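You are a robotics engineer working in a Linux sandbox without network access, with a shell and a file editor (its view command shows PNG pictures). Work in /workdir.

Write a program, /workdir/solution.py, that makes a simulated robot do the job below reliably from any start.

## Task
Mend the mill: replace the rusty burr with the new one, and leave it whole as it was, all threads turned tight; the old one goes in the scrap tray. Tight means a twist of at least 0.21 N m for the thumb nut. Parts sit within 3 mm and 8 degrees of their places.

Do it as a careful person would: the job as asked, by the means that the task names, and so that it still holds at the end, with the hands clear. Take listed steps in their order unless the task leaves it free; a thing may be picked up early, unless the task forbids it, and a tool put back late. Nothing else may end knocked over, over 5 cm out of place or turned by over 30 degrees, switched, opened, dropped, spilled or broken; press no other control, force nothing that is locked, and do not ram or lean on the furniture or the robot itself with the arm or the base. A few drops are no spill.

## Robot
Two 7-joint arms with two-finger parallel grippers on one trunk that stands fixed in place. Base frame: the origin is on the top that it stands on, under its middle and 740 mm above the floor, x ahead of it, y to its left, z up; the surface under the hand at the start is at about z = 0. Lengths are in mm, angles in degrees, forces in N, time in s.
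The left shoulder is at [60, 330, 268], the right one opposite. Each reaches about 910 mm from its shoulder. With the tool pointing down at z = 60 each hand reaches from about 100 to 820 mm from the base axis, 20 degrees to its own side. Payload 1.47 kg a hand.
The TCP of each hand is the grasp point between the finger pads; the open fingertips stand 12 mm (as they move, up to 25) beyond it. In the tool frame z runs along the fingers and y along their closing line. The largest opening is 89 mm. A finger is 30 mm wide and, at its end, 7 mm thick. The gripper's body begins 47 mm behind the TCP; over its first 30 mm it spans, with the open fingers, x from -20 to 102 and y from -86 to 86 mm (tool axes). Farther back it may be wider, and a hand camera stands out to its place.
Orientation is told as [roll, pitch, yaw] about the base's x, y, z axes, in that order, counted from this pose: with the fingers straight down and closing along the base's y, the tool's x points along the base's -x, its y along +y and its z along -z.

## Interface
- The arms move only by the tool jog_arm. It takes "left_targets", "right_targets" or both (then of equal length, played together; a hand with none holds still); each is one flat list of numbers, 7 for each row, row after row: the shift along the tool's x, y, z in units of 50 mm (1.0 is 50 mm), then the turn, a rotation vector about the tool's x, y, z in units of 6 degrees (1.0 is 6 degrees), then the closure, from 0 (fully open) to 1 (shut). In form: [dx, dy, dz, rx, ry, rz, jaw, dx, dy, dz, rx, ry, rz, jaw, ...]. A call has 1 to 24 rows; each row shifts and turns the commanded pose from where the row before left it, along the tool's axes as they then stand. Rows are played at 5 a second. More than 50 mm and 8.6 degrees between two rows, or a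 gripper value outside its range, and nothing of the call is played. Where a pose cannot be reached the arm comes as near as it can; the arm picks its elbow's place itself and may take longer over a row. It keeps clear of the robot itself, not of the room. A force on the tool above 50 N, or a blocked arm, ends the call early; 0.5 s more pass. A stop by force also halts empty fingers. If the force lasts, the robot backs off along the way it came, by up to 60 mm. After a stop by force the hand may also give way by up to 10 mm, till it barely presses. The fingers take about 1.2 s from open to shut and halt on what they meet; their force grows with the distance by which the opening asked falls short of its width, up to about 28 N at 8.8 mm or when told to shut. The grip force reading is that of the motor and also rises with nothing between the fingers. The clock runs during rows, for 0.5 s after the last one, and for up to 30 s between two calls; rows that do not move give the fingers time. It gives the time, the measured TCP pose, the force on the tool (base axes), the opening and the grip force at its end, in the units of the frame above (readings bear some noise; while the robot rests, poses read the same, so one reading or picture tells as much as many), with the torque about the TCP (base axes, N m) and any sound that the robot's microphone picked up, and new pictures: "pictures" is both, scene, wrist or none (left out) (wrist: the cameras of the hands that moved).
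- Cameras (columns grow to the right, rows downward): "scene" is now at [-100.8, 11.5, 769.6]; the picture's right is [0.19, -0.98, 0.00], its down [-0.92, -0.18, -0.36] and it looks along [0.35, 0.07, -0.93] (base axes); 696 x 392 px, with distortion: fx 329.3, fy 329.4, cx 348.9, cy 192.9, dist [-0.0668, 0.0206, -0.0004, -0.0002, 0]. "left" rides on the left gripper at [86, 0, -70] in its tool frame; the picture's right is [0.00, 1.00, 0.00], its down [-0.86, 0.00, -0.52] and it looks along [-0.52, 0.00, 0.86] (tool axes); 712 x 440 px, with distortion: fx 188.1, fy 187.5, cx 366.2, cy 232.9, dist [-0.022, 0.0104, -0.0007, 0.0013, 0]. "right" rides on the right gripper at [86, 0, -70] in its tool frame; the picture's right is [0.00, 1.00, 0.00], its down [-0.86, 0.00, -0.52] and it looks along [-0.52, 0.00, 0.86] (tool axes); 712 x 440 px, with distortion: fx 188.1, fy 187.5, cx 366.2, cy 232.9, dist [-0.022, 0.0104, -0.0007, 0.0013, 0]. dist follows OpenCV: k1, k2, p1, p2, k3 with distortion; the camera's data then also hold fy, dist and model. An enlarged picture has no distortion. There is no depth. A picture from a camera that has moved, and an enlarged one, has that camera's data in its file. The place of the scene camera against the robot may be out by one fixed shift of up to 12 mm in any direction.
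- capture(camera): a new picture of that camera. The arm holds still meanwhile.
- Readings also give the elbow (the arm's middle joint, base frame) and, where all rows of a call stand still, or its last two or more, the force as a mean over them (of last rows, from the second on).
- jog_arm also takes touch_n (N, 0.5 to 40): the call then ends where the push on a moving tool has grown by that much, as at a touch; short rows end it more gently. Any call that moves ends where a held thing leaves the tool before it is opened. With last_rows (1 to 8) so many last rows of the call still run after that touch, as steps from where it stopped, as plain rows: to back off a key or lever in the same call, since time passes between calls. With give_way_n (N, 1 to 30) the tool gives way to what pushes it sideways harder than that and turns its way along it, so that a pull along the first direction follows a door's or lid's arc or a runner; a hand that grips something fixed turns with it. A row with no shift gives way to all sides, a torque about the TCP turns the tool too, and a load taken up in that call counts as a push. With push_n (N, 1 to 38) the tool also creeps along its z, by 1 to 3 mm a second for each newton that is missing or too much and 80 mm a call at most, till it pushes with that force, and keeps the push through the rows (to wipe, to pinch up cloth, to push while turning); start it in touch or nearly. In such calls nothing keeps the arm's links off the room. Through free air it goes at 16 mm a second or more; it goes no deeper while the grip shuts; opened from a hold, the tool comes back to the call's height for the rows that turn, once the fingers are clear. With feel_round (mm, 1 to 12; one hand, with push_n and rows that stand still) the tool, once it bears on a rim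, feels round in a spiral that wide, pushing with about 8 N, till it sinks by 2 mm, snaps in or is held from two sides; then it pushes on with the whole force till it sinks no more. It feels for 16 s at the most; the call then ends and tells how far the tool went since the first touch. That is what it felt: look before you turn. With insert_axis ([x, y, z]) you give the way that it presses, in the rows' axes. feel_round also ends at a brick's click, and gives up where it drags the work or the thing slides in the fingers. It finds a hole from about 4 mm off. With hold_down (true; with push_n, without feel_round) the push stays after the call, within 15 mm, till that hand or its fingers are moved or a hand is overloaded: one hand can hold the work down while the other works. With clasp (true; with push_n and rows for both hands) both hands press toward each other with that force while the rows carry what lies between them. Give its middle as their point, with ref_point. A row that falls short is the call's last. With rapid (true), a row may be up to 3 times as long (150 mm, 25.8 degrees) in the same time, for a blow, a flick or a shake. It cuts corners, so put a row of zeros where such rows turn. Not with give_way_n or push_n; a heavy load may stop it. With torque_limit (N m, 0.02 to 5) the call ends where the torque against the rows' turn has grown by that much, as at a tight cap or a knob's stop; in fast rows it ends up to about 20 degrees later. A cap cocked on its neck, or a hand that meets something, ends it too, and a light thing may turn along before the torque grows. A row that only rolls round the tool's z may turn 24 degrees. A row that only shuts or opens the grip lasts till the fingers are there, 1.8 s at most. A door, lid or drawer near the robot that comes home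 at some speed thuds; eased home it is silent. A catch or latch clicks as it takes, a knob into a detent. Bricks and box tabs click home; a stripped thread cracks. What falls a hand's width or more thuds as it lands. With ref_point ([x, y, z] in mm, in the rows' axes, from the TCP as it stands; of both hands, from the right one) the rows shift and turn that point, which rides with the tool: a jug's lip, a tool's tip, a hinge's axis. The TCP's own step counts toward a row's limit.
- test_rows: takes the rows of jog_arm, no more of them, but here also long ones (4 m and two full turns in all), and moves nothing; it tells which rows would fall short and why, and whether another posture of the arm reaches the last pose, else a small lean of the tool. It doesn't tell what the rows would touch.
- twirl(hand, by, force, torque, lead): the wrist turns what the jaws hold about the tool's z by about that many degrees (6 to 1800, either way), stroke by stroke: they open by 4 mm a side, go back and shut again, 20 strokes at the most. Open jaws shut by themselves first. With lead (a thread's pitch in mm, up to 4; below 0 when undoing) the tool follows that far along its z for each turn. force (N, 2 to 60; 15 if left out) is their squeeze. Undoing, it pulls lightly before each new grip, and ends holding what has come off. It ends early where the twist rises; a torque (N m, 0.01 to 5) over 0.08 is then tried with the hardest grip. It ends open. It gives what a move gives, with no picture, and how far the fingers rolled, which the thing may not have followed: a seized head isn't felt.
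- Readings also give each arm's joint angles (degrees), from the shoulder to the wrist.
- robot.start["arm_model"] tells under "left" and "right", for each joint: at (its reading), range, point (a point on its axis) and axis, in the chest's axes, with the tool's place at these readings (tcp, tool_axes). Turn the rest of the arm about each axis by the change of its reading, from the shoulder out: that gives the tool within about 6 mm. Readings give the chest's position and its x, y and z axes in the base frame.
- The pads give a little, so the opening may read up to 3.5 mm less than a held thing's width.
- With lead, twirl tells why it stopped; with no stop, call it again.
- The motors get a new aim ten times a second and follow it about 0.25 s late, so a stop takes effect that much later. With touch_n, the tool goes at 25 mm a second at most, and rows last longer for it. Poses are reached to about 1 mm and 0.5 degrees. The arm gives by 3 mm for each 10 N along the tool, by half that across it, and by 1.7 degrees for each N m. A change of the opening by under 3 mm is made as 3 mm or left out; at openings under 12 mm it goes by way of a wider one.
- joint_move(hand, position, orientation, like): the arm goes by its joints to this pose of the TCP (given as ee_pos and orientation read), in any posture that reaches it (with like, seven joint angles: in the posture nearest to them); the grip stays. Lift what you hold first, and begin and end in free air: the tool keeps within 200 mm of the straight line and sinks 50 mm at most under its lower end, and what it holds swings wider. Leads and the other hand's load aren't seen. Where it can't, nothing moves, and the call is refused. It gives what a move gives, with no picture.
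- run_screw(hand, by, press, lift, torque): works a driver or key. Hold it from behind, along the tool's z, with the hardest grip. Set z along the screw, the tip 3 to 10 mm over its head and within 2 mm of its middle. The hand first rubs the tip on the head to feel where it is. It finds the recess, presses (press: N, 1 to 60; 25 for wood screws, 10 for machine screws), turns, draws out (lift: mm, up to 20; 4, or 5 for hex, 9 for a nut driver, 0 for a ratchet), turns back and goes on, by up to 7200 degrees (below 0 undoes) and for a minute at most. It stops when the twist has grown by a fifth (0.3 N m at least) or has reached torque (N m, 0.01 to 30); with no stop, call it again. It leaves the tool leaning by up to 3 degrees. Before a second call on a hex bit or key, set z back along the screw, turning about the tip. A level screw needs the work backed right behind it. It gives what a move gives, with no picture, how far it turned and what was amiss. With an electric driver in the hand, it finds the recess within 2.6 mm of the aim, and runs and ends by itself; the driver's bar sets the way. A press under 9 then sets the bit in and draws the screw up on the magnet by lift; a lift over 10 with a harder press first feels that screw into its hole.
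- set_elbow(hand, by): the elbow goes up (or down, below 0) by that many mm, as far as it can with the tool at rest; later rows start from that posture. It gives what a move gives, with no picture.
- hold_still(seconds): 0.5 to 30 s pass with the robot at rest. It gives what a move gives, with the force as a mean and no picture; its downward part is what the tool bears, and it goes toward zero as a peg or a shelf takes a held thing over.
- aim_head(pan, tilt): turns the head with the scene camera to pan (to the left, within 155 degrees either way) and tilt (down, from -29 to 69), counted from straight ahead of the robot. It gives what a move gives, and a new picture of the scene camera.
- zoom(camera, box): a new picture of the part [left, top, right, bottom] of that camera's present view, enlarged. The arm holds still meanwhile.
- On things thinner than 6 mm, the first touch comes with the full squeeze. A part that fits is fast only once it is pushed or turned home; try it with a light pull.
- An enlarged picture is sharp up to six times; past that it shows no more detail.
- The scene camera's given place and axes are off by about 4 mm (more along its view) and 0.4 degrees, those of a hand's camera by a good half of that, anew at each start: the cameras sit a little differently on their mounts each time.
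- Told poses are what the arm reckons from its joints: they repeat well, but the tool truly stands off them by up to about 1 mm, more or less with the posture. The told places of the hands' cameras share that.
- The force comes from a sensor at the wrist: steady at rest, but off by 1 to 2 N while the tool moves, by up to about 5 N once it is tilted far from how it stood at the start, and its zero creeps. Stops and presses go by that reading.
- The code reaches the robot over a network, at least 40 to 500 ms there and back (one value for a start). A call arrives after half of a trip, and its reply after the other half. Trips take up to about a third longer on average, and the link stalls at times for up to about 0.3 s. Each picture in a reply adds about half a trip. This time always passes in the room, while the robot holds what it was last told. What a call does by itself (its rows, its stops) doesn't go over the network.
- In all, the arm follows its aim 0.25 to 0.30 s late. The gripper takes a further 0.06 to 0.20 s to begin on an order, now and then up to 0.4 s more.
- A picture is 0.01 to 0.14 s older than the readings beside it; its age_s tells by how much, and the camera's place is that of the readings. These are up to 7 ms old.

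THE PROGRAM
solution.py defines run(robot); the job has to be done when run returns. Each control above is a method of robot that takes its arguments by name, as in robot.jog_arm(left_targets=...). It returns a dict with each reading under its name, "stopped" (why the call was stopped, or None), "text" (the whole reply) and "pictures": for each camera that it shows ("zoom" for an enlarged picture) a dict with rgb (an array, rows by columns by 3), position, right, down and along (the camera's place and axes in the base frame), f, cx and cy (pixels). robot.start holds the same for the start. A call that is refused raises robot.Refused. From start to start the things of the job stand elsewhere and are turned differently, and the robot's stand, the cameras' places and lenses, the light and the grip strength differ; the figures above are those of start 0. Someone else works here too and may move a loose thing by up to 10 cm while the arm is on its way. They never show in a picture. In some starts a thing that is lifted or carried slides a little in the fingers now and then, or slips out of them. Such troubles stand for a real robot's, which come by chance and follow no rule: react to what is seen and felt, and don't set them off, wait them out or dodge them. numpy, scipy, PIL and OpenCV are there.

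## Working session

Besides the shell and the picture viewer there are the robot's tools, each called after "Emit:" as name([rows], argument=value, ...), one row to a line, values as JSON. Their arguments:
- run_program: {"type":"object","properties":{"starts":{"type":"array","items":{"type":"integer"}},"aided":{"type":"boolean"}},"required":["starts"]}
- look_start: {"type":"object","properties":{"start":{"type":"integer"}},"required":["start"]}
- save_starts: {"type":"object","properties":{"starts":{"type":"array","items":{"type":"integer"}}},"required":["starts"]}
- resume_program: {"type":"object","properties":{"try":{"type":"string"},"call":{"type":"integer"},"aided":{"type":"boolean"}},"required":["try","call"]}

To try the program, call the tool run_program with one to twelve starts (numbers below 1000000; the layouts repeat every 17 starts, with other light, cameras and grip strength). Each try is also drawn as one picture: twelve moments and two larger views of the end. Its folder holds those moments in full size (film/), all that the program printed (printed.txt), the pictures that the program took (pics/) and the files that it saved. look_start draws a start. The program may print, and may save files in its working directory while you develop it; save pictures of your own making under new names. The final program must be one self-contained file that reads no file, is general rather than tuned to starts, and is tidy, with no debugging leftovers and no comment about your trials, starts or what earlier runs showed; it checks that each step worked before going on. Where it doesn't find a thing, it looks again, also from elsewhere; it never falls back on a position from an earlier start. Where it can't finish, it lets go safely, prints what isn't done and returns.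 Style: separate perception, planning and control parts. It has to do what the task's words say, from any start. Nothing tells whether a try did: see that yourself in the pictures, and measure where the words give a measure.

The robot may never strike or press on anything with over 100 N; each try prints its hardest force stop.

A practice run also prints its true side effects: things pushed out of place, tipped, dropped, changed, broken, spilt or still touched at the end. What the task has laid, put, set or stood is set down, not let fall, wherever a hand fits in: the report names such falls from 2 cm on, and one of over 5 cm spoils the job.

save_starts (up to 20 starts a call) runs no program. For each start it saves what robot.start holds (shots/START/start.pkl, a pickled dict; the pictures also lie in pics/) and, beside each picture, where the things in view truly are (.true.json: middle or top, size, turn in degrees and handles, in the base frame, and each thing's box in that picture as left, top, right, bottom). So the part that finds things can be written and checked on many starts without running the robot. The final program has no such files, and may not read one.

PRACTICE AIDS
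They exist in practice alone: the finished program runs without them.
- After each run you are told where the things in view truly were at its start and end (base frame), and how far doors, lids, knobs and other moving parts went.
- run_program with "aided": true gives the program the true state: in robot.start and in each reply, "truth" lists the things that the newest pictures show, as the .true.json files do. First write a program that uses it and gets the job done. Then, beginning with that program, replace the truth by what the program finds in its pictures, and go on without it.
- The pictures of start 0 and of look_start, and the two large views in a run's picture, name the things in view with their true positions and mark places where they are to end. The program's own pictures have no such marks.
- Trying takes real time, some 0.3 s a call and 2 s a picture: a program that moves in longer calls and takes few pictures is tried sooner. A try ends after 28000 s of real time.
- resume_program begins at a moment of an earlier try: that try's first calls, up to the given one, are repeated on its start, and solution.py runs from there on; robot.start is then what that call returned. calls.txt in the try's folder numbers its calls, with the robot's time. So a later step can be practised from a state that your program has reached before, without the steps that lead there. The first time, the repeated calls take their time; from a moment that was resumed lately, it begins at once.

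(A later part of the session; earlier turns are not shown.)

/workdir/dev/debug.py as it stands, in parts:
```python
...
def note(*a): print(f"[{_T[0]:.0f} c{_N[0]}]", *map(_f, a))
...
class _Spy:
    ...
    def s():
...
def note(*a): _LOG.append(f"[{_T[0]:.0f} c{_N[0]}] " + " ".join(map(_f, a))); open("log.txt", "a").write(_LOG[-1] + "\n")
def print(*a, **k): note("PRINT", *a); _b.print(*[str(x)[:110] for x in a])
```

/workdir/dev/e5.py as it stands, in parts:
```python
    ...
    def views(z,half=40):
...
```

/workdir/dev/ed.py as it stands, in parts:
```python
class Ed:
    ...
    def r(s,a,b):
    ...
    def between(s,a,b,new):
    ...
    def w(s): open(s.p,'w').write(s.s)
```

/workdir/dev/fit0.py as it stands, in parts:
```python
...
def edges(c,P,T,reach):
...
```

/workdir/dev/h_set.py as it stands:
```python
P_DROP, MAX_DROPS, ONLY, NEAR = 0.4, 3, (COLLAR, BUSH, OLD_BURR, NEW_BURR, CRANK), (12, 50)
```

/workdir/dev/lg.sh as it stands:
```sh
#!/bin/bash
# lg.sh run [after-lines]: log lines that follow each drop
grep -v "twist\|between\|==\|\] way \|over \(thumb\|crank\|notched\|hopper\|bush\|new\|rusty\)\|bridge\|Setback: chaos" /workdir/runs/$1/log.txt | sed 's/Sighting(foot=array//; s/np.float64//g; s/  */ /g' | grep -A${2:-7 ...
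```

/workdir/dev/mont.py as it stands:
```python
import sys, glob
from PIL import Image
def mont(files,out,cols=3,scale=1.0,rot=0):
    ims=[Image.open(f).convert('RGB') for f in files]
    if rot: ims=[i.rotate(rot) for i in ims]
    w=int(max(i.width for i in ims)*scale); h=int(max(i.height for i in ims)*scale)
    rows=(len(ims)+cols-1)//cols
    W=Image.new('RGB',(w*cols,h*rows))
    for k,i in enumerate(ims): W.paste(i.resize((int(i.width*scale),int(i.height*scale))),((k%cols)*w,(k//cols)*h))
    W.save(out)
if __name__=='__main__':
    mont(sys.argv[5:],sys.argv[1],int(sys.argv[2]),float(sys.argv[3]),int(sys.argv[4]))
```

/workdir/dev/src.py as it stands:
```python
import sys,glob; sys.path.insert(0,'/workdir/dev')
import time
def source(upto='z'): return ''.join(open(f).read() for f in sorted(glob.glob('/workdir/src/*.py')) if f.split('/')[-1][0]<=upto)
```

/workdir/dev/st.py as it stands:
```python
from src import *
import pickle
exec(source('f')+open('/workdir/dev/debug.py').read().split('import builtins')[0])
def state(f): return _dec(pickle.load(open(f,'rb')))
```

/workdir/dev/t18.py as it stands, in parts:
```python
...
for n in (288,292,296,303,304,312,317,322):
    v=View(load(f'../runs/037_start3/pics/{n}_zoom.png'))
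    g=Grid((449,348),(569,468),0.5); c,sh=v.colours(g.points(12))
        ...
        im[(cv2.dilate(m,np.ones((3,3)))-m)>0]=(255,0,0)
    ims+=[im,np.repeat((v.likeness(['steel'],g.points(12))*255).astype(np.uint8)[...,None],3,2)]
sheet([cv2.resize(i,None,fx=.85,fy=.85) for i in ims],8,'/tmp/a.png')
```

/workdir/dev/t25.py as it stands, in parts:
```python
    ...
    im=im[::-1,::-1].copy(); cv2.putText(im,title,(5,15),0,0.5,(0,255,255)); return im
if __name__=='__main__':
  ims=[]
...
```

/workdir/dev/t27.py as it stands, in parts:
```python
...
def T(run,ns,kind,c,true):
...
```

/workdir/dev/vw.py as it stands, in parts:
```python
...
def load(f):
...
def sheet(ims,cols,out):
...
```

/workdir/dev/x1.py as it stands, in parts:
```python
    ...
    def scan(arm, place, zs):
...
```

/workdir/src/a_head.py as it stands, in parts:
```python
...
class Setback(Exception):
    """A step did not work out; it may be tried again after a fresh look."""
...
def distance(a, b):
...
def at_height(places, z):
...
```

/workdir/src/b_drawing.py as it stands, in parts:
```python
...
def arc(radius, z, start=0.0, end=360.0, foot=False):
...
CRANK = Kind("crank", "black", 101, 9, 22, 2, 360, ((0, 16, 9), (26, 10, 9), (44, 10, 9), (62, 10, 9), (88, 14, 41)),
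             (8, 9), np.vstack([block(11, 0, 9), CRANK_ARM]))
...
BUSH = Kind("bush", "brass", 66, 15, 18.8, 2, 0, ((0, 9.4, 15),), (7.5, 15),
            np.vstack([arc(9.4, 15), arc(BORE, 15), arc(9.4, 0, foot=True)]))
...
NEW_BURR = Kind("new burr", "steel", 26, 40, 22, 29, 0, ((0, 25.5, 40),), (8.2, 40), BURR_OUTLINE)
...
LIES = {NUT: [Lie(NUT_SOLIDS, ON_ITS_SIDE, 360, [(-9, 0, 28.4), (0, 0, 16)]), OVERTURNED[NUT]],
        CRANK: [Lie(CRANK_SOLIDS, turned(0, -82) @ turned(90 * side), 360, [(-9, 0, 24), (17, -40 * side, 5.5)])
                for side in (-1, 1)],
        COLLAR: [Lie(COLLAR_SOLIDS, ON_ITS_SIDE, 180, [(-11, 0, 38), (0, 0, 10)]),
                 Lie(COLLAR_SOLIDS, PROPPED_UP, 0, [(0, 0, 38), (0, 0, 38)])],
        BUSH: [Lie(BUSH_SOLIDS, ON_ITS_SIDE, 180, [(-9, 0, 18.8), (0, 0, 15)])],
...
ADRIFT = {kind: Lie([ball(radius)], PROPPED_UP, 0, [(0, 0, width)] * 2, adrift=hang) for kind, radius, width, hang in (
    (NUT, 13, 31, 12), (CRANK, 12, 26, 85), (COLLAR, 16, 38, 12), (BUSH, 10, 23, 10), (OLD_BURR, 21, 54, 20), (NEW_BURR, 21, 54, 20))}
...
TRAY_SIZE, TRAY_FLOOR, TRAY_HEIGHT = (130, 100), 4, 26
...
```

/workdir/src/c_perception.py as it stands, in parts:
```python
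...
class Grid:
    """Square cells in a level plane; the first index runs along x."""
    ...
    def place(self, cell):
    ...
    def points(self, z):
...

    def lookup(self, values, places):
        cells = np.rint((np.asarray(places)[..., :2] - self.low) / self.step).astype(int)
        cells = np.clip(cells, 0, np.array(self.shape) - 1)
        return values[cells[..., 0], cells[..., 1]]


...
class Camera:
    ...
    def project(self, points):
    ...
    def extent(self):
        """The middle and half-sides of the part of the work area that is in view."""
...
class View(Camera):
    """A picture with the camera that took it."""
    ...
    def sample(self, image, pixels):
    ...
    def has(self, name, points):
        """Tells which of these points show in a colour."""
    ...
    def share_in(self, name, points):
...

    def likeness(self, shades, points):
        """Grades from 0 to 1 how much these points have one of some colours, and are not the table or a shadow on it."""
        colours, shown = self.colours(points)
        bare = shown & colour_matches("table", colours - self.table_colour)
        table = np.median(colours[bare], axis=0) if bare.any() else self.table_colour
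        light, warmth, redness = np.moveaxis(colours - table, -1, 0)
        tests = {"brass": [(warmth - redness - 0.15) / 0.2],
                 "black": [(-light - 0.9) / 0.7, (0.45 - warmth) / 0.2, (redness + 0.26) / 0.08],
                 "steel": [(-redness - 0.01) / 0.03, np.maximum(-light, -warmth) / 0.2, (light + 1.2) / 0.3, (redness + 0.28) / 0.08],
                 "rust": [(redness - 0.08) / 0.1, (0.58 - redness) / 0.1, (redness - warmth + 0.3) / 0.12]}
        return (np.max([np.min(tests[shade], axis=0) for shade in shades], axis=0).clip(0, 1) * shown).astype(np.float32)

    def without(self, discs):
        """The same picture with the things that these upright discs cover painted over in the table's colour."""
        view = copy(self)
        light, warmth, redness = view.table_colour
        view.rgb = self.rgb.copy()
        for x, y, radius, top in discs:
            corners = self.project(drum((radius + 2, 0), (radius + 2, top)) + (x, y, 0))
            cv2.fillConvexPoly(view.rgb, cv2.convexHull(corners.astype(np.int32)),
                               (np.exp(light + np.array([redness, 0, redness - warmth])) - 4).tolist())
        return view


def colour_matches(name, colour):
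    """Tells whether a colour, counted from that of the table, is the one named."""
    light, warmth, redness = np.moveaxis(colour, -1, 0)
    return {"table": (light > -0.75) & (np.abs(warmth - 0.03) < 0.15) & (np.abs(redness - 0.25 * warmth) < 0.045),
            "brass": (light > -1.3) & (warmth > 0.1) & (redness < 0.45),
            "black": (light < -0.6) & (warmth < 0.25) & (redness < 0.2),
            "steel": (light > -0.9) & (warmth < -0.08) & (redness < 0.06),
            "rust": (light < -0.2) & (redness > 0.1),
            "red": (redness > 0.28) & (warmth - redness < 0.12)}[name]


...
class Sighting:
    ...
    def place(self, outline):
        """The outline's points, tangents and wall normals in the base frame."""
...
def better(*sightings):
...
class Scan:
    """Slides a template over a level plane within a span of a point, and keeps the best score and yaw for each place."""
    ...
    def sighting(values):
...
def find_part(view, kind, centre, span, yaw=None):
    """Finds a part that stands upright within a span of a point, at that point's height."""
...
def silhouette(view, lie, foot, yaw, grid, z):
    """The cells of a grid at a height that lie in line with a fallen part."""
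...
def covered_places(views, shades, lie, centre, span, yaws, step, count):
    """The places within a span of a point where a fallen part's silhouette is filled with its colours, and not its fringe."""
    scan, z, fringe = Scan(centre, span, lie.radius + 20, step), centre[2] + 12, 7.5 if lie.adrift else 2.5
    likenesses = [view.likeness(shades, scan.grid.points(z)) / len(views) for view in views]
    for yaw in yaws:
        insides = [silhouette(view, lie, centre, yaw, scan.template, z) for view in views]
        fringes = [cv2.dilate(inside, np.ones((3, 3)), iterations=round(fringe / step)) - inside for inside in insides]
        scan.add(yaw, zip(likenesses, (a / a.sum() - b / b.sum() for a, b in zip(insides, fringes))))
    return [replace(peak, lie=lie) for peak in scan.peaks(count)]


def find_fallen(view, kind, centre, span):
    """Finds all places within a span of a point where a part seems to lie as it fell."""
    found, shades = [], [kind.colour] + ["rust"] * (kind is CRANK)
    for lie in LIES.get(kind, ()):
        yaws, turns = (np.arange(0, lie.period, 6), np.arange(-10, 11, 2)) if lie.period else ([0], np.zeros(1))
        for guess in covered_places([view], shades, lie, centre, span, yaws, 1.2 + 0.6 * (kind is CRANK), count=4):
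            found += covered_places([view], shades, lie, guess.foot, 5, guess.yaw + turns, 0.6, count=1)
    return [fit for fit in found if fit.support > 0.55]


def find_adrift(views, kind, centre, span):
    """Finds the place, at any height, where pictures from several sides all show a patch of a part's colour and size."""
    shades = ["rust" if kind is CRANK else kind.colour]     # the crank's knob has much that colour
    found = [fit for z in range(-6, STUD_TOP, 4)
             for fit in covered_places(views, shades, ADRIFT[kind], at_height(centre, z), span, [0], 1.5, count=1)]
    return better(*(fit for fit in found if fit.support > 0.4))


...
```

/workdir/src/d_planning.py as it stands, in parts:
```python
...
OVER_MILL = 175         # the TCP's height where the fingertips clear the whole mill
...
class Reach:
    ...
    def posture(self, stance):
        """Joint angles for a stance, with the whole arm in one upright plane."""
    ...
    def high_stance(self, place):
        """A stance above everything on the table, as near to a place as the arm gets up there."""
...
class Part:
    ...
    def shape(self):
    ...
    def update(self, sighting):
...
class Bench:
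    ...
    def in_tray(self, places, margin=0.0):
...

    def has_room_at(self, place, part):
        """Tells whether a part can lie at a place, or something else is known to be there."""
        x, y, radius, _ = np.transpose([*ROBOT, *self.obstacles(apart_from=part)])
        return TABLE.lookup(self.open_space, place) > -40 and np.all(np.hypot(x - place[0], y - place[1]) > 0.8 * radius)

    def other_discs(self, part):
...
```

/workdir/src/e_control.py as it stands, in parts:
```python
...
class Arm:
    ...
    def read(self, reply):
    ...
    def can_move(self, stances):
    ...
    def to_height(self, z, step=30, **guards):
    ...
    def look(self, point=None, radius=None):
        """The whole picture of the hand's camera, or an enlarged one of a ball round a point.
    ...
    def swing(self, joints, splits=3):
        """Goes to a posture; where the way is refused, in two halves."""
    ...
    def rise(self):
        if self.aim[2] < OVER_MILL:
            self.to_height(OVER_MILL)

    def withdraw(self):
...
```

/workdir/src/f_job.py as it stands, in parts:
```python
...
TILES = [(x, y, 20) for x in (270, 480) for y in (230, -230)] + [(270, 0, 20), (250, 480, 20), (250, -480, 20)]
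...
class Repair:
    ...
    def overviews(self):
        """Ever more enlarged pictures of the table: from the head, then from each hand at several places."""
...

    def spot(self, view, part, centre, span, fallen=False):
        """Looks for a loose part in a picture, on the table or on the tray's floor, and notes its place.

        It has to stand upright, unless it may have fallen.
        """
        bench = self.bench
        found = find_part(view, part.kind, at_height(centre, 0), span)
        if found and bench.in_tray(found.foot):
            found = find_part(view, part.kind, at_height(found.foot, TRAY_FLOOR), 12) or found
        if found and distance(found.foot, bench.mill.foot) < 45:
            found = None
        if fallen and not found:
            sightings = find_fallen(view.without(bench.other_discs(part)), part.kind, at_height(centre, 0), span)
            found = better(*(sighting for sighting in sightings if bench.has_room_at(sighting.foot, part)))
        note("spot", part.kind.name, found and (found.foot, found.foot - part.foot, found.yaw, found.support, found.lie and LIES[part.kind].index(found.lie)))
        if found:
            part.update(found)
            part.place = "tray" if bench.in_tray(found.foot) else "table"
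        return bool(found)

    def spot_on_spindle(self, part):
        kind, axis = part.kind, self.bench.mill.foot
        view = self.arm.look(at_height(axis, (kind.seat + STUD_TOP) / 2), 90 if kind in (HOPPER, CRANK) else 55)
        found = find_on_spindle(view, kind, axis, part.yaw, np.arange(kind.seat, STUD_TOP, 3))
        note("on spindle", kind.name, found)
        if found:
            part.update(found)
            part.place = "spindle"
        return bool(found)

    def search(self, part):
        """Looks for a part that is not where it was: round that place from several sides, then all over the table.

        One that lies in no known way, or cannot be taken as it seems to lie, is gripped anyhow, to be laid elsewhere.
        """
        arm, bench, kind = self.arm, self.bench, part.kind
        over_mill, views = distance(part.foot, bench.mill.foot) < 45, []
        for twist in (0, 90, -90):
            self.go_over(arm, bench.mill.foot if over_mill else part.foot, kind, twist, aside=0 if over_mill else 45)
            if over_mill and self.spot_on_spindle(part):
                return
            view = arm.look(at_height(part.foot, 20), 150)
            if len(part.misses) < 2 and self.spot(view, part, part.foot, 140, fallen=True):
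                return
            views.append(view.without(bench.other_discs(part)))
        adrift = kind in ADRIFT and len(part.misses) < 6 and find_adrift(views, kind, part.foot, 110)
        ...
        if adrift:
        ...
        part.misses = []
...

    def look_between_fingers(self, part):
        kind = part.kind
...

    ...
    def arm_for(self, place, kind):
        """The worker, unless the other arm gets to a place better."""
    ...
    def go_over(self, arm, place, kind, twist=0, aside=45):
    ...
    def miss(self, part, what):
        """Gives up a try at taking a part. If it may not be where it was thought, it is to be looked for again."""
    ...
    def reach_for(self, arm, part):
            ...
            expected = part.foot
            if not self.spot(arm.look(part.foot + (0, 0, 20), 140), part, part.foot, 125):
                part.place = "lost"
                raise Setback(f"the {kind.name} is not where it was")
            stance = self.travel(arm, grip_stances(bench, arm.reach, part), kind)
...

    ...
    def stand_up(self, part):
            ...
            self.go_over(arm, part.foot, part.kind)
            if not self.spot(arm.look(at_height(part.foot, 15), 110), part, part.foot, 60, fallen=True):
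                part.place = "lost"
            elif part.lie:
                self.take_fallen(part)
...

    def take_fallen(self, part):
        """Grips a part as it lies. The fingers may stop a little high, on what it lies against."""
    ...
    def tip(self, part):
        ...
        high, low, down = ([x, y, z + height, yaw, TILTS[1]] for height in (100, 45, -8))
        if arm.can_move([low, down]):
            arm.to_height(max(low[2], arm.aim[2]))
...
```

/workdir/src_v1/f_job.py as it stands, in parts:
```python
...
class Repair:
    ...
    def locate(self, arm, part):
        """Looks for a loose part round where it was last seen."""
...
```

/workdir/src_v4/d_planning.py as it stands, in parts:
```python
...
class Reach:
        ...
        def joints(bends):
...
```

```bash
cd /workdir; for r in 21 26; do echo "== $r"; dev/lg.sh 041_start$r 22 190 | grep -v "lift\|set down" | head -46; done
```

```text
== 21
[449 c247] CHAOS bush from [ 228. -178. 133.] opening 0.00 true ((224.00 -183.00 55.00) -92.00 73)
[451 c248] lost bush [ 227.67 -178.42 133.3 ]
[459 c255] on spindle bush None
[461 c257] spot bush None
[470 c262] on spindle bush None
[472 c264] spot bush None
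[486 c270] on spindle bush None
[488 c272] spot bush None
[488 c272] adrift bush ([ 222.67 -181.92 46. ] 0.86)
[521 c290] spot bush None
[525 c294] on spindle bush None
[527 c296] spot bush None
[536 c301] on spindle bush None
[538 c303] spot bush None
[552 c309] on spindle bush None
[554 c311] spot bush None
[554 c311] adrift bush ([ 220.67 -179.42 46. ] 0.85)
[565 c316] PRINT Setback: the fingers touched something over the bush
[573 c323] on spindle bush None
[584 c330] on spindle bush None
[600 c338] on spindle bush None
[602 c340] adrift bush ([ 220.17 -179.92 42. ] 0.84)
== 26
[407 c246] CHAOS new burr from [ 227. -277. 133.] opening 0.00 true ((348.00 -132.00 17.00) 176.00 113)
[409 c247] lost new burr [ 226.75 -277.24 133.5 ]
[416 c254] on spindle new burr None
[418 c256] spot new burr None
[423 c261] on spindle new burr None
[425 c263] spot new burr None
[432 c268] on spindle new burr None
[433 c270] spot new burr None
[433 c270] adrift new burr None
[442 c276] spot new burr ([ 96. 284.8 0. ] [-130.75 562.04 -133.5 ] 80.00 0.56 0)
[449 c280] test: right hand would fall short: row 7, 8, 9, 10 (row 7: the arm would meet the other arm; short by 5.0 mm and 0.0 degrees; no clear posture reaches the l
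[451 c282] test: right hand would fall short: row 9, 10, 11 (row 9: the arm would meet the other arm; short by 32.0 mm and 0.0 degrees; no clear posture reaches the la
[452 c284] test: right hand would fall short: row 9, 10, 11 (row 9: the arm would meet the other arm; short by 27.0 mm and 0.0 degrees; no clear posture reaches the la
[453 c286] test: right hand would fall short: row 8, 9, 10, 11 (row 8: the arm would meet the other arm; short by 7.0 mm and 1.0 degrees; no clear posture reaches the 
[455 c288] test: right hand would fall short: row 16, 17, 18 (row 16: the arm would meet the other arm; short by 22.0 mm and 1.0 degrees; no clear posture reaches the 
[456 c290] test: right hand would fall short: row 19, 20 (row 19: the arm would meet the other arm; short by 24.0 mm and 0.0 degrees; no clear posture reaches the last
[458 c292] test: right hand would fall short: row 9, 10, 11, 12, 13, 14, 15, 16 (row 9: the arm would meet the other arm; short by 10.0 mm and 6.0 degrees; no clear po
[459 c294] test: right hand would fall short: row 10, 11, 12, 13, 14 (row 10: the arm would meet the other arm; short by 6.0 mm and 1.0 degrees; no clear posture reach
[461 c296] test: right hand would fall short: row 10, 11, 12, 13 (row 10: the arm would meet the other arm; short by 4.0 mm and 0.0 degrees; no clear posture reaches t
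[463 c298] test: right hand would fall short: row 7, 8, 9, 10, 11, 12, 13, 14 (row 7: the arm would meet the other arm; short by 4.0 mm and 2.0 degrees; no clear postu
[464 c300] test: right hand would fall short: row 10, 11, 12, 13 (row 10: the arm would meet the other arm; short by 29.0 mm and 3.0 degrees; no clear posture reaches 
[464 c301] test: right hand would fall short: row 9, 10, 11, 12, 13 (row 9: the arm would meet the other arm; short by 27.0 mm and 6.0 degrees; no clear posture reache
[464 c302] test: right hand would fall short: row 7, 8, 9, 10, 11 (row 7: the arm would meet the other arm; short by 8.0 mm and 1.0 degrees; no clear posture reaches t
```

```bash
cd /workdir; grep -A60 "adrift bush" runs/041_start21/log.txt | grep -v "on spindle\|spot bush None\|\] way" | cut -c1-170 | head -24; tail -5 runs/041_start21/calls.txt | cut -c1-200; python3 dev/pc.py 041_start17 4 0.5 157 167 171; cp /tmp/a.png /tmp/1.png;  python3 dev/pc.py 041_start18 4 0.5 244 249 256;  cp /tmp/a.png /tmp/2.png; python3 dev/pc.py 041_start21 4 0.5 257 264 272 338;  cp /tmp/a.png /tmp/3.png; python3 dev/pc.py 041_start26 4 0.5 256 270 275 276; cp /tmp/a.png /tmp/4.png; cat > dev/stack.py <<'E'
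import sys,cv2,numpy as np
I=[cv2.imread(f) for f in sys.argv[1:]]; w=max(i.shape[1] for i in I)
cv2.imwrite('/tmp/a.png',np.vstack([np.pad(i,((0,0),(0,w-i.shape[1]),(0,0))) for i in I]))
E
python3 dev/stack.py /tmp/{1,2,3,4}.png
```

```text
[488 c272] adrift bush ([ 222.67 -181.92   46.  ] 0.86)
[510 c282] PRINT Setback: the fingers cannot lift the bush
[554 c311] adrift bush ([ 220.67 -179.42   46.  ] 0.85)
[565 c316] PRINT Setback: the fingers touched something over the bush
[602 c340] adrift bush ([ 220.17 -179.92   42.  ] 0.84)
[608 c344] PRINT Setback: the fingers touched something over the bush
[649 c369] adrift bush ([ 219.67 -178.92   42.  ] 0.84)
[667 c378] lift bush [ 0.36 -0.2  45.6 ] 0.00
[678 c382] set down bush [219.62 140.14  45.6  131.2 ] True -10.60
[693 c391] spot bush ([223.98 135.58   0.  ] [ 4.4 -4.6  0. ] 132.00 0.89 0)
[699 c397] spot bush ([224.38 135.38   0.  ] [ 0.4 -0.2  0. ] 134.00 0.91 0)
[721 c406] lift bush [-2.69  0.21 29.74] 0.00
[734 c412] tipped [107.6  46.7 -17.9 104.8 -60.9  63.9 144. ] [240.3 180.2  24.1] 25 [-1.3 -1.6  4.6]
[738 c414]   !! (right hand out of reach, approached as far as the arm can: row 7 (row 7: the arm would meet the other arm; short by 14.0 mm and 0.0 degrees))
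[738 c414] PRINT Setback: the right arm fell short of its aim
[741 c416]   !! (right hand out of reach, approached as far as the arm can: row 1 (row 1: the arm would meet the other arm; short by 7.0 mm and 7.0 degrees))
[741 c416] PRINT Setback: the right arm fell short of its aim
[744 c418]   !! (right hand out of reach, approached as far as the arm can: row 1 (row 1: the arm would meet the other arm; short by 7.0 mm and 7.0 degrees))
[744 c418] PRINT Setback: the right arm fell short of its aim
[746 c420]   !! (right hand out of reach, approached as far as the arm can: row 1 (row 1: the arm would meet the other arm; short by 7.0 mm and 7.0 degrees))
[746 c420] PRINT Setback: the right arm fell short of its aim
[749 c422]   !! (right hand out of reach, approached as far as the arm can: row 1 (row 1: the arm would meet the other arm; short by 7.0 mm and 7.0 degrees))
[749 c422] PRINT Setback: the right arm fell short of its aim
[752 c424]   !! (right hand out of reach, approached as far as the arm can: row 1 (row 1: the arm would meet the other arm; short by 7.0 mm and 7.0 degrees))
448 786.7 s hold_still
449 787.7 s jog_arm
450 789.6 s hold_still
451 790.7 s jog_arm
452 791.8 s jog_arm
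['186_zoom.png', '198_zoom.png', '202_zoom.png']
['282_zoom.png', '288_zoom.png', '295_zoom.png']
['298_zoom.png', '305_zoom.png', '314_zoom.png', '384_zoom.png']
['296_zoom.png', '311_zoom.png', '316_scene.png', '317_zoom.png']
```

View /tmp/a.png

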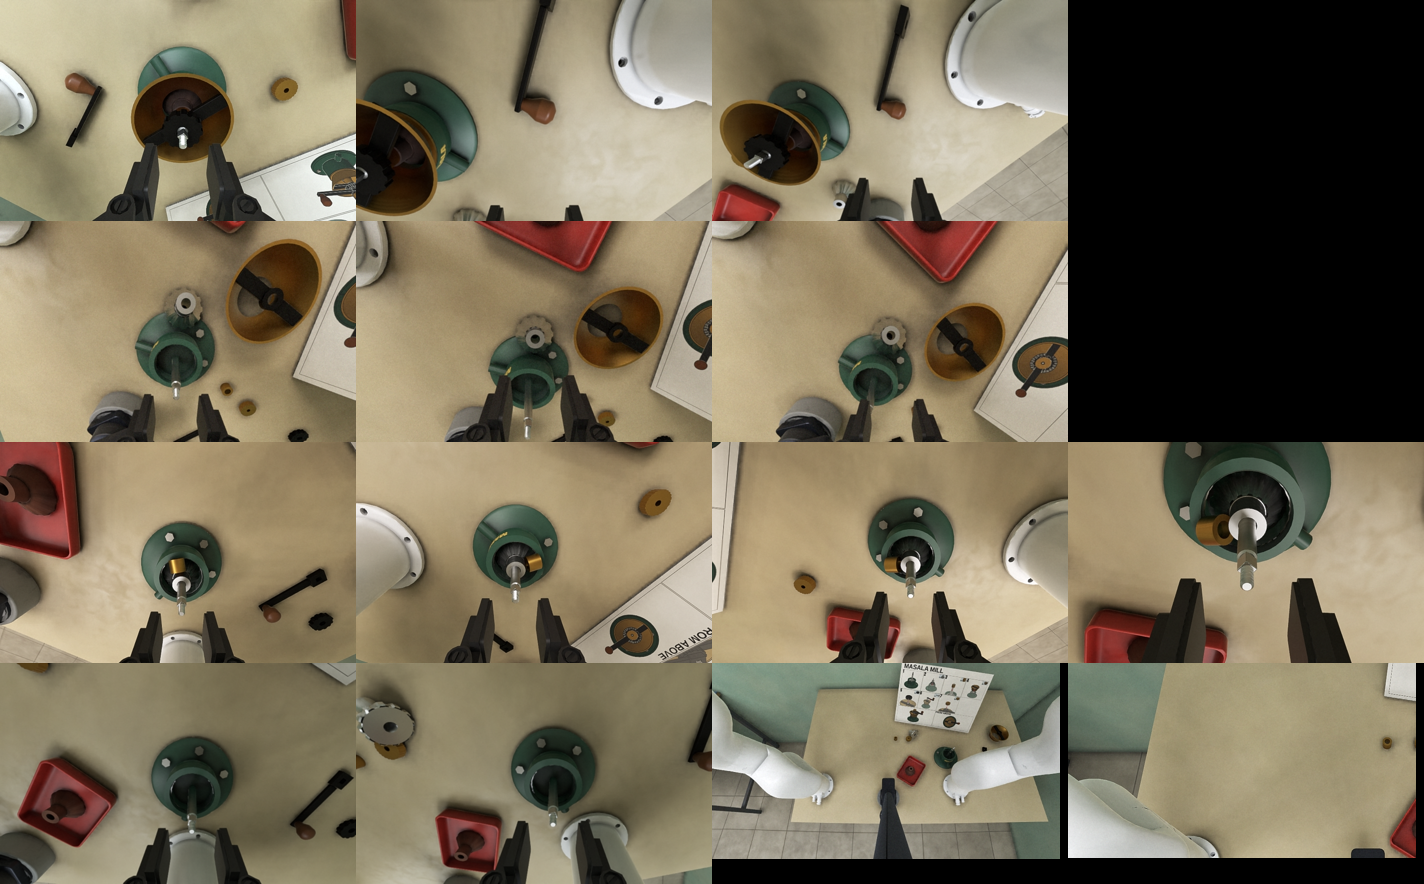

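```bash
cd /workdir/dev; cat > t29.py <<'E'
exec(open('st.py').read())
from vw import load,sheet
import sys
ims=[]
def show(f,kind,c,half=70):
    v=View(load('../runs/'+f)); c=np.array([*c,0.])
    g=Grid(c[:2]-half,c[:2]+half,half/150)
    shades=[kind.colour]+["rust"]*(kind is CRANK)
    fs=[]
    for lie in LIES[kind]:
        for guess in covered_places([v],shades,lie,c,half,np.arange(0,lie.period or 1,6),1.8,4):
            fs+=covered_places([v],shades,lie,guess.foot,5,guess.yaw+np.arange(-10,11,2),0.6,1)
    fs.sort(key=lambda s:-s.support)
    print(f,[(s.foot.round(1),s.yaw,round(float(s.support),2),LIES[kind].index(s.lie)) for s in fs[:2]])
    im=v.sample(v.rgb,v.project(g.points(12))).astype(np.uint8).copy()
    lk=np.repeat((v.likeness(shades,g.points(12))*255).astype(np.uint8)[...,None],3,2)
    if fs:
        m=silhouette(v,fs[0].lie,fs[0].foot,fs[0].yaw,g,12).astype(np.uint8)
        for i in (im,lk): i[(cv2.dilate(m,np.ones((3,3)))-m)>0]=(255,0,0)
    ims.extend([im,lk])
if __name__=='__main__':
    show('041_start17/pics/186_zoom.png',CRANK,(142,-242)); show('041_start17/pics/198_zoom.png',CRANK,(142,-242)); show('041_start17/pics/202_zoom.png',CRANK,(142,-242))
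    show('041_start26/pics/311_zoom.png',NEW_BURR,(348,-132),50)
    sheet(ims,4,'/tmp/a.png')
E
python3 t29.py
```

```text
041_start17/pics/186_zoom.png [(array([ 125.8, -198.2,    0. ]), np.float64(20.0), 0.56, 1), (array([ 160.6, -188. ,    0. ]), np.float64(198.0), 0.35, 0)]
041_start17/pics/198_zoom.png [(array([ 128.8, -202.4,    0. ]), np.float64(20.0), 0.44, 1), (array([ 125.8, -197.6,    0. ]), np.float64(22.0), 0.42, 1)]
041_start17/pics/202_zoom.png [(array([ 129.4, -203. ,    0. ]), np.float64(20.0), 0.61, 1), (array([ 160.6, -288.8,    0. ]), np.float64(20.0), 0.38, 0)]
041_start26/pics/311_zoom.png [(array([ 347., -142.,    0.]), np.float64(40.0), 0.46, 0), (array([ 357.2, -124.6,    0. ]), np.float64(214.0), 0.36, 0)]
```

View /tmp/a.png

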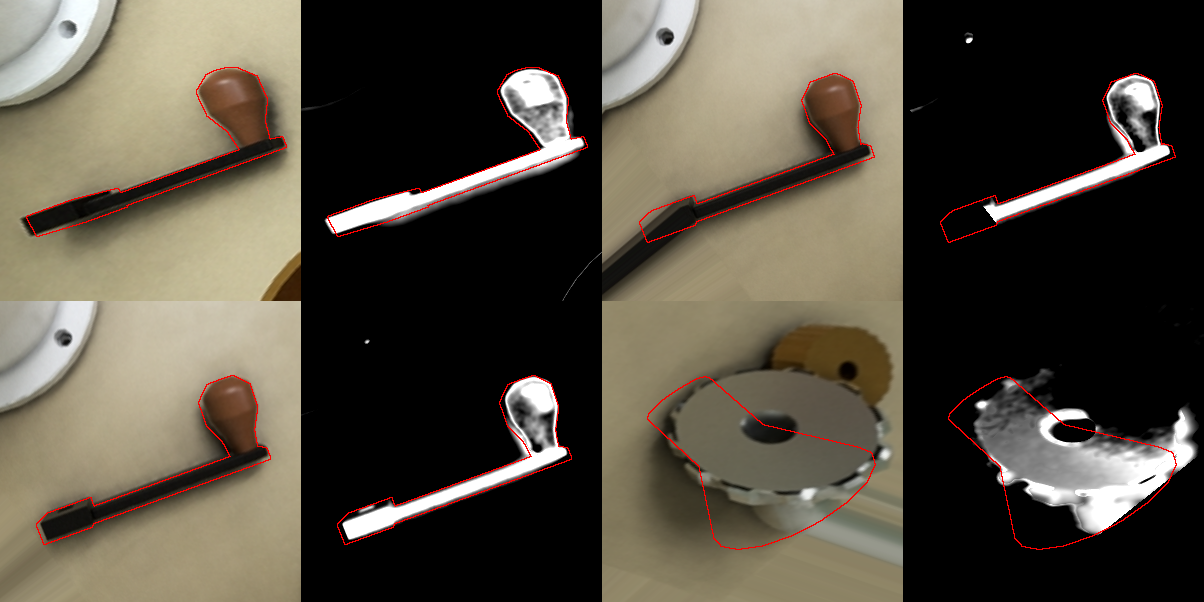

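```bash
cd /workdir/dev; cat > /tmp/e.py <<'E'
from ed import Ed
e=Ed('c_perception.py')
e.between('''    def likeness(self, shades, points):''','''    def without(''','''    def likeness(self, shades, grid, z):
        """Grades from 0 to 1 how much a grid's cells show one of some shades, and not the table or a shadow on it."""
        colours, shown = self.colours(grid.points(z))
        bare = shown & colour_matches("table", colours - self.table_colour)
        table = np.median(colours[bare], axis=0) if bare.any() else self.table_colour
        light, warmth, redness = np.moveaxis(colours - table, -1, 0)
        tests = {"brass": [(warmth - redness - 0.15) / 0.2],
                 "black": [(-light - 0.9) / 0.7, (0.45 - warmth) / 0.2, (redness + 0.26) / 0.08],
                 "steel": [(-redness - 0.01) / 0.03, -light / 0.2, (light + 1.2) / 0.3, (redness + 0.28) / 0.08],
                 "fluted": [patterned(light, grid), (light + 1.5) / 0.3, (0.2 - np.abs(redness + 0.04)) / 0.06, (0.35 - warmth) / 0.1],
                 "rust": [(redness - 0.08) / 0.1, (0.6 - redness) / 0.1, (redness - warmth + 0.35) / 0.12],
                 "wood": [(redness - 0.08) / 0.1, (0.85 - redness) / 0.1, (redness - warmth + 0.55) / 0.12]}
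        return (np.max([np.min(tests[shade], axis=0) for shade in shades], axis=0).clip(0, 1) * shown).astype(np.float32)

''')
e.r('''def colour_matches(''','''def patterned(light, grid):
    """Grades how densely the cells are surrounded by edges. Thus a steel burr shows, though it mirrors the table."""
    blur = partial(ndimage.gaussian_filter, sigma=1.5 / grid.step)
    return cv2.erode(cv2.dilate(blur(np.abs(light - blur(light))) / 0.01 - 1, grid.disc(6)), grid.disc(8.5))


def colour_matches(''')
e.r('''    def lookup(self, values, places):''','''    def disc(self, radius):
        return cv2.getStructuringElement(cv2.MORPH_ELLIPSE, (2 * round(radius / self.step) + 1,) * 2)

    def lookup(self, values, places):''')
e.r("view.likeness(shades, scan.grid.points(z))","view.likeness(shades, scan.grid, z)")
e.r('''cv2.dilate(inside, np.ones((3, 3)), iterations=round(fringe / step)) - inside''','''cv2.dilate(inside, fringe) - inside''')
e.r('''    scan, z, fringe = Scan(centre, span, lie.radius + 20, step), centre[2] + 12, 7.5 if lie.adrift else 2.5
''','''    scan, z = Scan(centre, span, lie.radius + 20, step), centre[2] + 12
    fringe = scan.grid.disc(8 if lie.adrift else 3)
''')
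e.r('''[kind.colour] + ["rust"] * (kind is CRANK)''','''[kind.colour] + ["wood"] * (kind is CRANK)''')
e.r('''    shades = ["rust" if kind is CRANK else kind.colour]     # the crank's knob has much that colour
''','''    shades = [{CRANK: "wood", NEW_BURR: "fluted"}.get(kind, kind.colour)]
''')
e.r('''def find_adrift(''','''def lies_in_the_open(view, sighting):
    """Tells whether the table or the tray shows round a fallen part."""
    ring = sighting.place(arc(sighting.lie.radius + 10, 0))[0]
    return view.share_in("table", ring) + view.share_in("red", ring) > 0.3


def find_adrift(''')
e.r("return [fit for fit in found if fit.support > 0.55]","return [fit for fit in found if fit.support > 0.55 and lies_in_the_open(view, fit)]")
e.w()

e=Ed('e_control.py')
e.r('''        if self.aim[2] < OVER_MILL:
            self.to_height(OVER_MILL)
''','''        """Straight up till the fingers clear the mill; where that is barred, by the joints."""
        if self.aim[2] < OVER_MILL:
            if self.can_move([[*self.aim[:2], OVER_MILL, self.yaw]]):
                self.to_height(OVER_MILL)
            else:
                self.swing(self.reach.posture(self.reach.high_stance(self.aim)))
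''')
e.w()

e=Ed('f_job.py')
e.between('''    def spot(self, view''','''    def spot_on_spindle''','''    def find_loose(self, view, part, centre, span, fallen):
        """Finds a part on the table or on the tray's floor. It has to stand upright, unless it may have fallen."""
        bench = self.bench
        found = find_part(view, part.kind, at_height(centre, 0), span)
        if found and bench.in_tray(found.foot):
            found = find_part(view, part.kind, at_height(found.foot, TRAY_FLOOR), 12) or found
        if found and distance(found.foot, bench.mill.foot) < 45:
            found = None
        if fallen and not found:
            sightings = find_fallen(view.without(bench.other_discs(part)), part.kind, at_height(centre, 0), span)
            found = better(*(sighting for sighting in sightings if bench.has_room_at(sighting.foot, part)))
        note("spot", part.kind.name, found and (found.foot, found.foot - part.foot, found.yaw, found.support, found.lie and LIES[part.kind].index(found.lie)))
        return found

    def spot(self, view, part, span, fallen=False):
        """Looks in a picture for a loose part within a span of its last place, and notes where it is."""
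        return self.bench.locate(part, self.find_loose(view, part, part.foot, span, fallen))

''')
e.between('''        arm, bench, kind = self.arm, self.bench, part.kind
        over_mill, views''','''    def look_between_fingers''','''        bench, kind, views = self.bench, part.kind, []
        over_mill = distance(part.foot, bench.mill.foot) < 45
        arm = self.worker if over_mill else self.arm_for(part.foot, kind)
        for twist in (0, 90, -90):
            self.go_over(arm, bench.mill.foot if over_mill else part.foot, kind, twist, aside=0 if over_mill else 45)
            if over_mill and self.spot_on_spindle(part):
                return
            view = arm.look(at_height(part.foot, 20), 150)
            if len(part.misses) < 2 and self.spot(view, part, 140, fallen=True):
                return
            views.append(view.without(bench.other_discs(part)))
        if kind in ADRIFT and len(part.misses) < 7 and bench.locate(part, find_adrift(views, kind, part.foot, 110)):
            note("adrift", kind.name, part.foot)
            return self.take_fallen(part)
        part.misses, found = [], None
        for count, view in enumerate(self.overviews()):
            if view.dist is None:
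                found = better(found, self.find_loose(view, part, *view.extent(), fallen=True))
            if count >= len(TILES) and bench.locate(part, found):
                return
        raise Setback(f"the {kind.name} is nowhere to be seen")

''')
e.r('''            if not self.spot(arm.look(part.foot + (0, 0, 20), 140), part, part.foot, 125):
                part.place = "lost"
                raise Setback(f"the {kind.name} is not where it was")''','''            if not self.spot(arm.look(part.foot + (0, 0, 20), 140), part, 125):
                part.place = "lost"
                self.miss(part, "the camera does not show")''')
e.r('''            if not self.spot(arm.look(part.foot + (0, 0, 20), 140), part, part.foot, 125):
                part.place = "lost"
        self.bring''','''            if not self.spot(arm.look(part.foot + (0, 0, 20), 140), part, 125):
                part.place = "lost"
        self.bring''')
e.r('''            if not self.spot(arm.look(at_height(part.foot, 15), 110), part, part.foot, 60, fallen=True):
                part.place = "lost"
            elif part.lie:''','''            if not self.spot(arm.look(at_height(part.foot, 15), 85 + part.lie.radius), part, 60, fallen=True):
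                part.place = "lost"
                self.miss(part, "the camera does not show")
            if part.lie:''')
e.r("if arm.can_move([low, down]):","if arm.can_move([low, down, high, high[:4]]):")
e.w()

e=Ed('d_planning.py')
e.r('''    def has_room_at(''','''    def locate(self, part, sighting):
        """Notes where a loose part has been seen, and tells whether it has."""
        if sighting:
            part.update(sighting)
            part.place = "tray" if self.in_tray(sighting.foot) else "table"
        return bool(sighting)

    def has_room_at(''')
e.w()
E
PYTHONPATH=. python3 /tmp/e.py; sed -i 's/v.likeness(shades,g.points(12))/v.likeness(shades,g,12)/; s/\["rust"\]/["wood"]/' t29.py; sed -i "s/v.likeness(\['steel'\],g.points(12))/v.likeness(['steel'],g,12)/" t18.py t28.py; python3 t29.py | cut -c1-150; python3 t18.py; cat >> t27.py <<'E'
T('041_start18',(282,288,295),NEW_BURR,(190,120),(191,117,26))
T('041_start21',(298,305,314),BUSH,(228,-178),(224,-183,55))
T('041_start17',(186,198,202),CRANK,(128,-200),(128,-200,12))
E
python3 t27.py; cd ..; dev/build.sh dev/h_chaos.py dev/h_set.py | grep -v "unused local"
```

```text
041_start17/pics/186_zoom.png [(array([ 125.2, -197.6,    0. ]), np.float64(20.0), 0.69, 1), (array([ 125.8, -197.6,    0. ]), np.float64(18.0), 0.48,
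041_start17/pics/198_zoom.png [(array([ 128.8, -202.4,    0. ]), np.float64(20.0), 0.64, 1), (array([ 129.4, -203.6,    0. ]), np.float64(12.0), 0.39,
041_start17/pics/202_zoom.png [(array([ 129.4, -203. ,    0. ]), np.float64(20.0), 0.77, 1), (array([ 129.4, -203.6,    0. ]), np.float64(12.0), 0.4, 
041_start26/pics/311_zoom.png [(array([ 346.4, -143.2,    0. ]), np.float64(40.0), 0.37, 0), (array([ 357.2, -129.4,    0. ]), np.float64(210.0), 0.3,
288 [(array([510.8, 411.4,   0. ]), np.float64(88.0), 0.67)]
292 [(array([510.8, 412.6,   0. ]), np.float64(90.0), 0.64)]
296 [(array([511.4, 407.8,   0. ]), np.float64(92.0), 0.64)]
317 [(array([510.8, 411.4,   0. ]), np.float64(88.0), 0.68)]
['454_zoom.png', '456_zoom.png', '461_zoom.png', '463_zoom.png', '468_zoom.png']
notched collar (array([211. , -67. ,  97.5]), 0.56) true (211, -72, 95) 0.5
notched collar (array([211. , -67. ,  97.5]), 0.57) true (211, -72, 95) 0.5
rusty burr (array([248.5, 204. ,  34.3]), 0.64) true (257, 209, 34) 0.9
new burr (array([157. , 199.5,  18.3]), 0.61) true (146, 200, 20) 0.9
crank (array([ 298.5, -161.5,   29.6]), 0.67) true knob 0.5
new burr (array([196.5, 119. ,  18.3]), 0.64) true (191, 117, 26) 0.9
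bush (array([ 222.5, -182. ,   51.7]), 0.82) true (224, -183, 55) 0.8
crank (array([ 119.5, -204. ,    9.6]), 0.74) true (128, -200, 12) 0.8
unused top: ['CRANK_SOLIDS', 'ball', 'restored', 'true']
unused methods: []
1994 solution.py
```

Emit:
run_program(starts=[17,18,21,26], aided=true)

```text
start 17: the program ran to its end; ended at 700 s after 435 calls; force stops 0; side effects: none; picture: runs/042_start17/film.png
truly, at the start (base frame, mm): new burr middle [105.0, -14.0, 20.0], turned -28.0 degrees; brass hopper middle [212.0, -100.0, 68.0], turned -90.0 degrees; notched collar middle [212.0, -100.0, 96.0], turned -90.0 degrees; mill crank middle [212.0, -145.0, 121.0], turned -90.0 degrees; thumb nut middle [212.0, -100.0, 118.0], turned -90.0 degrees; rusty burr middle [212.0, -100.0, 46.0], turned -90.0 degrees; scrap tray top [247.0, 167.0, 4.0], turned 88.0 degrees; leaflet middle [512.0, -68.0, 133.0], turned -92.0 degrees; scrap tray middle [247.0, 167.0, 13.0], turned 88.0 degrees
truly, at the end (base frame, mm): new burr middle [105.0, -14.0, 20.0], turned -28.0 degrees; brass bush middle [212.0, -100.0, 74.0], turned -90.0 degrees; brass hopper middle [212.0, -100.0, 68.0], turned -89.0 degrees; notched collar middle [212.0, -100.0, 96.0], turned -88.0 degrees; mill crank middle [144.0, -235.0, 13.0], turned 38.0 degrees; thumb nut middle [281.0, 21.0, 8.0], turned 41.0 degrees; rusty burr middle [212.0, -100.0, 46.0], turned -90.0 degrees; scrap tray top [247.0, 167.0, 4.0], turned 88.0 degrees; leaflet middle [512.0, -68.0, 133.0], turned -92.0 degrees; scrap tray middle [247.0, 167.0, 13.0], turned 88.0 degrees
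Setback: chaos: the held thing left the tool
Setback: the fingers touched something over the crank
Setback: the fingers touched something over the crank
Setback: stopped in row 3 (right hand): the held thing left the tool; the commanded pose is now the measured one
Setback: the fingers touched something over the crank
Setback: stopped in row 4 (right hand): the held thing left the tool; the commanded pose is now the measured one
Setback: the fingers touched something over the crank
Setback: stopped in row 4 (right hand): the held thing left the tool; the commanded pose is now the measured one
Setback: the fingers touched something over the crank
Setback: stopped in row 4 (right hand): the held thing left the tool; the commanded pose is now the measured one
Setback: the fingers touched something over the crank
Setback: stopped in row 3 (right hand): the held thing left the tool; the commanded pose is now the measured one
Not done: take off the crank; take off the notched collar; take off the hopper; take off the bush; put the rus
tilts {'mill crank': 80}

start 18: the program ran to its end; ended at 502 s after 357 calls; force stops 0; side effects: none; picture: runs/042_start18/film.png
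truly, at the start (base frame, mm): new burr middle [146.0, 200.0, 20.0], turned -38.0 degrees; brass hopper middle [150.0, 62.0, 68.0], turned -135.0 degrees; notched collar middle [150.0, 62.0, 96.0], turned -135.0 degrees; mill crank middle [118.0, 30.0, 121.0], turned -135.0 degrees; thumb nut middle [150.0, 62.0, 118.0], turned -135.0 degrees; rusty burr middle [150.0, 62.0, 46.0], turned -135.0 degrees; scrap tray top [272.0, 233.0, 4.0], turned 127.0 degrees; leaflet middle [487.0, 76.0, 133.0], turned -116.0 degrees
truly, at the end (base frame, mm): new burr middle [253.0, 151.0, 31.0], turned -40.0 degrees; brass bush middle [200.0, -40.0, 8.0], turned 94.0 degrees; brass hopper middle [279.0, 80.0, 24.0], turned -58.0 degrees; notched collar middle [301.0, -240.0, 5.0], turned -159.0 degrees; mill crank middle [95.0, -127.0, 21.0], turned -171.0 degrees; thumb nut middle [220.0, -100.0, 8.0], turned 29.0 degrees; rusty burr middle [275.0, 236.0, 24.0], turned -148.0 degrees; scrap tray top [275.0, 237.0, 4.0], turned 130.0 degrees; scrap tray middle [275.0, 237.0, 13.0], turned 130.0 degrees; leaflet middle [487.0, 76.0, 133.0], turned -116.0 degrees
Setback: chaos: the held thing left the tool
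Setback: the fingers did not meet the new burr
Setback: the camera does not show the new burr
Setback: the right hand finds no way to its place for the new burr
Setback: stopped (left hand): the arm was blocked (arm near the robot's body); the commanded pose is now the measured o
Setback: the left arm cannot swing to its place
Setback: the left arm cannot swing to its place
Setback: the left arm cannot swing to its place
Setback: the left arm cannot swing to its place
Setback: the left arm cannot swing to its place
Setback: the left arm cannot swing to its place
Setback: the left arm cannot swing to its place
Not done: put on the new burr; put on the bush; put on the hopper; put on the notched collar; put on the crank
tilts {'new burr': 52}

start 21: the program ran to its end; ended at 1643 s after 943 calls; force stops 0; side effects: none; picture: runs/042_start21/film.png
truly, at the start (base frame, mm): new burr middle [203.0, 129.0, 20.0], turned 59.0 degrees; brass hopper middle [212.0, -200.0, 68.0], turned -90.0 degrees; notched collar middle [212.0, -200.0, 96.0], turned -90.0 degrees; mill crank middle [212.0, -245.0, 121.0], turned -90.0 degrees; thumb nut middle [212.0, -200.0, 118.0], turned -90.0 degrees; rusty burr middle [212.0, -200.0, 46.0], turned -90.0 degrees; scrap tray top [165.0, -3.0, 4.0], turned -155.0 degrees; leaflet middle [513.0, -75.0, 133.0], turned -83.0 degrees; scrap tray middle [165.0, -3.0, 13.0], turned -155.0 degrees
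truly, at the end (base frame, mm): new burr middle [211.0, -200.0, 46.0], turned 1.0 degrees; brass bush middle [211.0, -200.0, 74.0], turned -68.0 degrees; brass hopper middle [212.0, -200.0, 68.0], turned -91.0 degrees; notched collar middle [230.0, -200.0, 66.0], turned -84.0 degrees; mill crank middle [296.0, -372.0, 21.0], turned 170.0 degrees; thumb nut middle [299.0, -38.0, 8.0], turned 156.0 degrees; rusty burr middle [169.0, -2.0, 24.0], turned -89.0 degrees; scrap tray top [165.0, -3.0, 4.0], turned -155.0 degrees; scrap tray middle [165.0, -3.0, 13.0], turned -155.0 degrees; leaflet middle [513.0, -75.0, 133.0], turned -83.0 degrees
Setback: chaos: the held thing left the tool
Setback: the camera does not show the bush
Setback: the fingers touched something over the bush
Setback: the fingers touched something over the bush
Setback: chaos: the held thing left the tool
Setback: the fingers touched something over the notched collar
Setback: the camera does not show the notched collar
Setback: the fingers touched something over the notched collar
Setback: the fingers touched something over the notched collar
Setback: the fingers touched something over the notched collar
Setback: the notched collar is nowhere to be seen
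Setback: the notched collar is nowhere to be seen
Setback: the notched collar is nowhere to be seen
Setback: the fingers did not meet the notched collar
Setback: the camera does not show the notched collar
Setback: the notched collar is nowhere to be seen
Not done: put on the notched collar; put on the crank; screw the thumb nut tight; check the tray
tilts {'notched collar': 98}

start 26: the program ran to its end; ended at 670 s after 536 calls; force stops 0; side effects: none; picture: runs/042_start26/film.png
truly, at the start (base frame, mm): new burr middle [249.0, 35.0, 20.0], turned 65.0 degrees; brass hopper middle [212.0, -300.0, 68.0], turned -90.0 degrees; notched collar middle [212.0, -300.0, 96.0], turned -90.0 degrees; mill crank middle [212.0, -345.0, 121.0], turned -90.0 degrees; thumb nut middle [212.0, -300.0, 118.0], turned -90.0 degrees; rusty burr middle [212.0, -300.0, 46.0], turned -90.0 degrees; scrap tray top [135.0, -113.0, 4.0], turned 147.0 degrees; leaflet middle [493.0, -260.0, 133.0], turned -100.0 degrees
truly, at the end (base frame, mm): new burr middle [338.0, -108.0, 20.0], turned 12.0 degrees; brass bush middle [319.0, -40.0, 8.0], turned 48.0 degrees; brass hopper middle [341.0, -601.0, 24.0], turned -164.0 degrees; notched collar middle [179.0, -601.0, 5.0], turned -156.0 degrees; mill crank middle [216.0, -510.0, 21.0], turned 167.0 degrees; thumb nut middle [292.0, -130.0, 8.0], turned -104.0 degrees; rusty burr middle [133.0, -121.0, 24.0], turned -90.0 degrees; scrap tray top [136.0, -113.0, 4.0], turned 147.0 degrees; scrap tray middle [136.0, -113.0, 13.0], turned 147.0 degrees; leaflet middle [493.0, -260.0, 133.0], turned -100.0 degrees
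Setback: chaos: the held thing left the tool
Setback: the right hand finds no way to its place for the new burr
Setback: the camera does not show the new burr
Setback: the right hand finds no way to its place for the new burr
Setback: the left hand finds no way to its place for the new burr
Setback: the left hand finds no way to its place for the new burr
Setback: the left hand finds no way to its place for the new burr
Setback: the left hand finds no way to its place for the new burr
Setback: the left hand finds no way to its place for the new burr
Setback: the camera does not show the new burr
Setback: the right hand finds no way to its place for the new burr
Setback: the camera does not show the new burr
Not done: put on the new burr; put on the bush; put on the hopper; put on the notched collar; put on the crank
tilts {}
```

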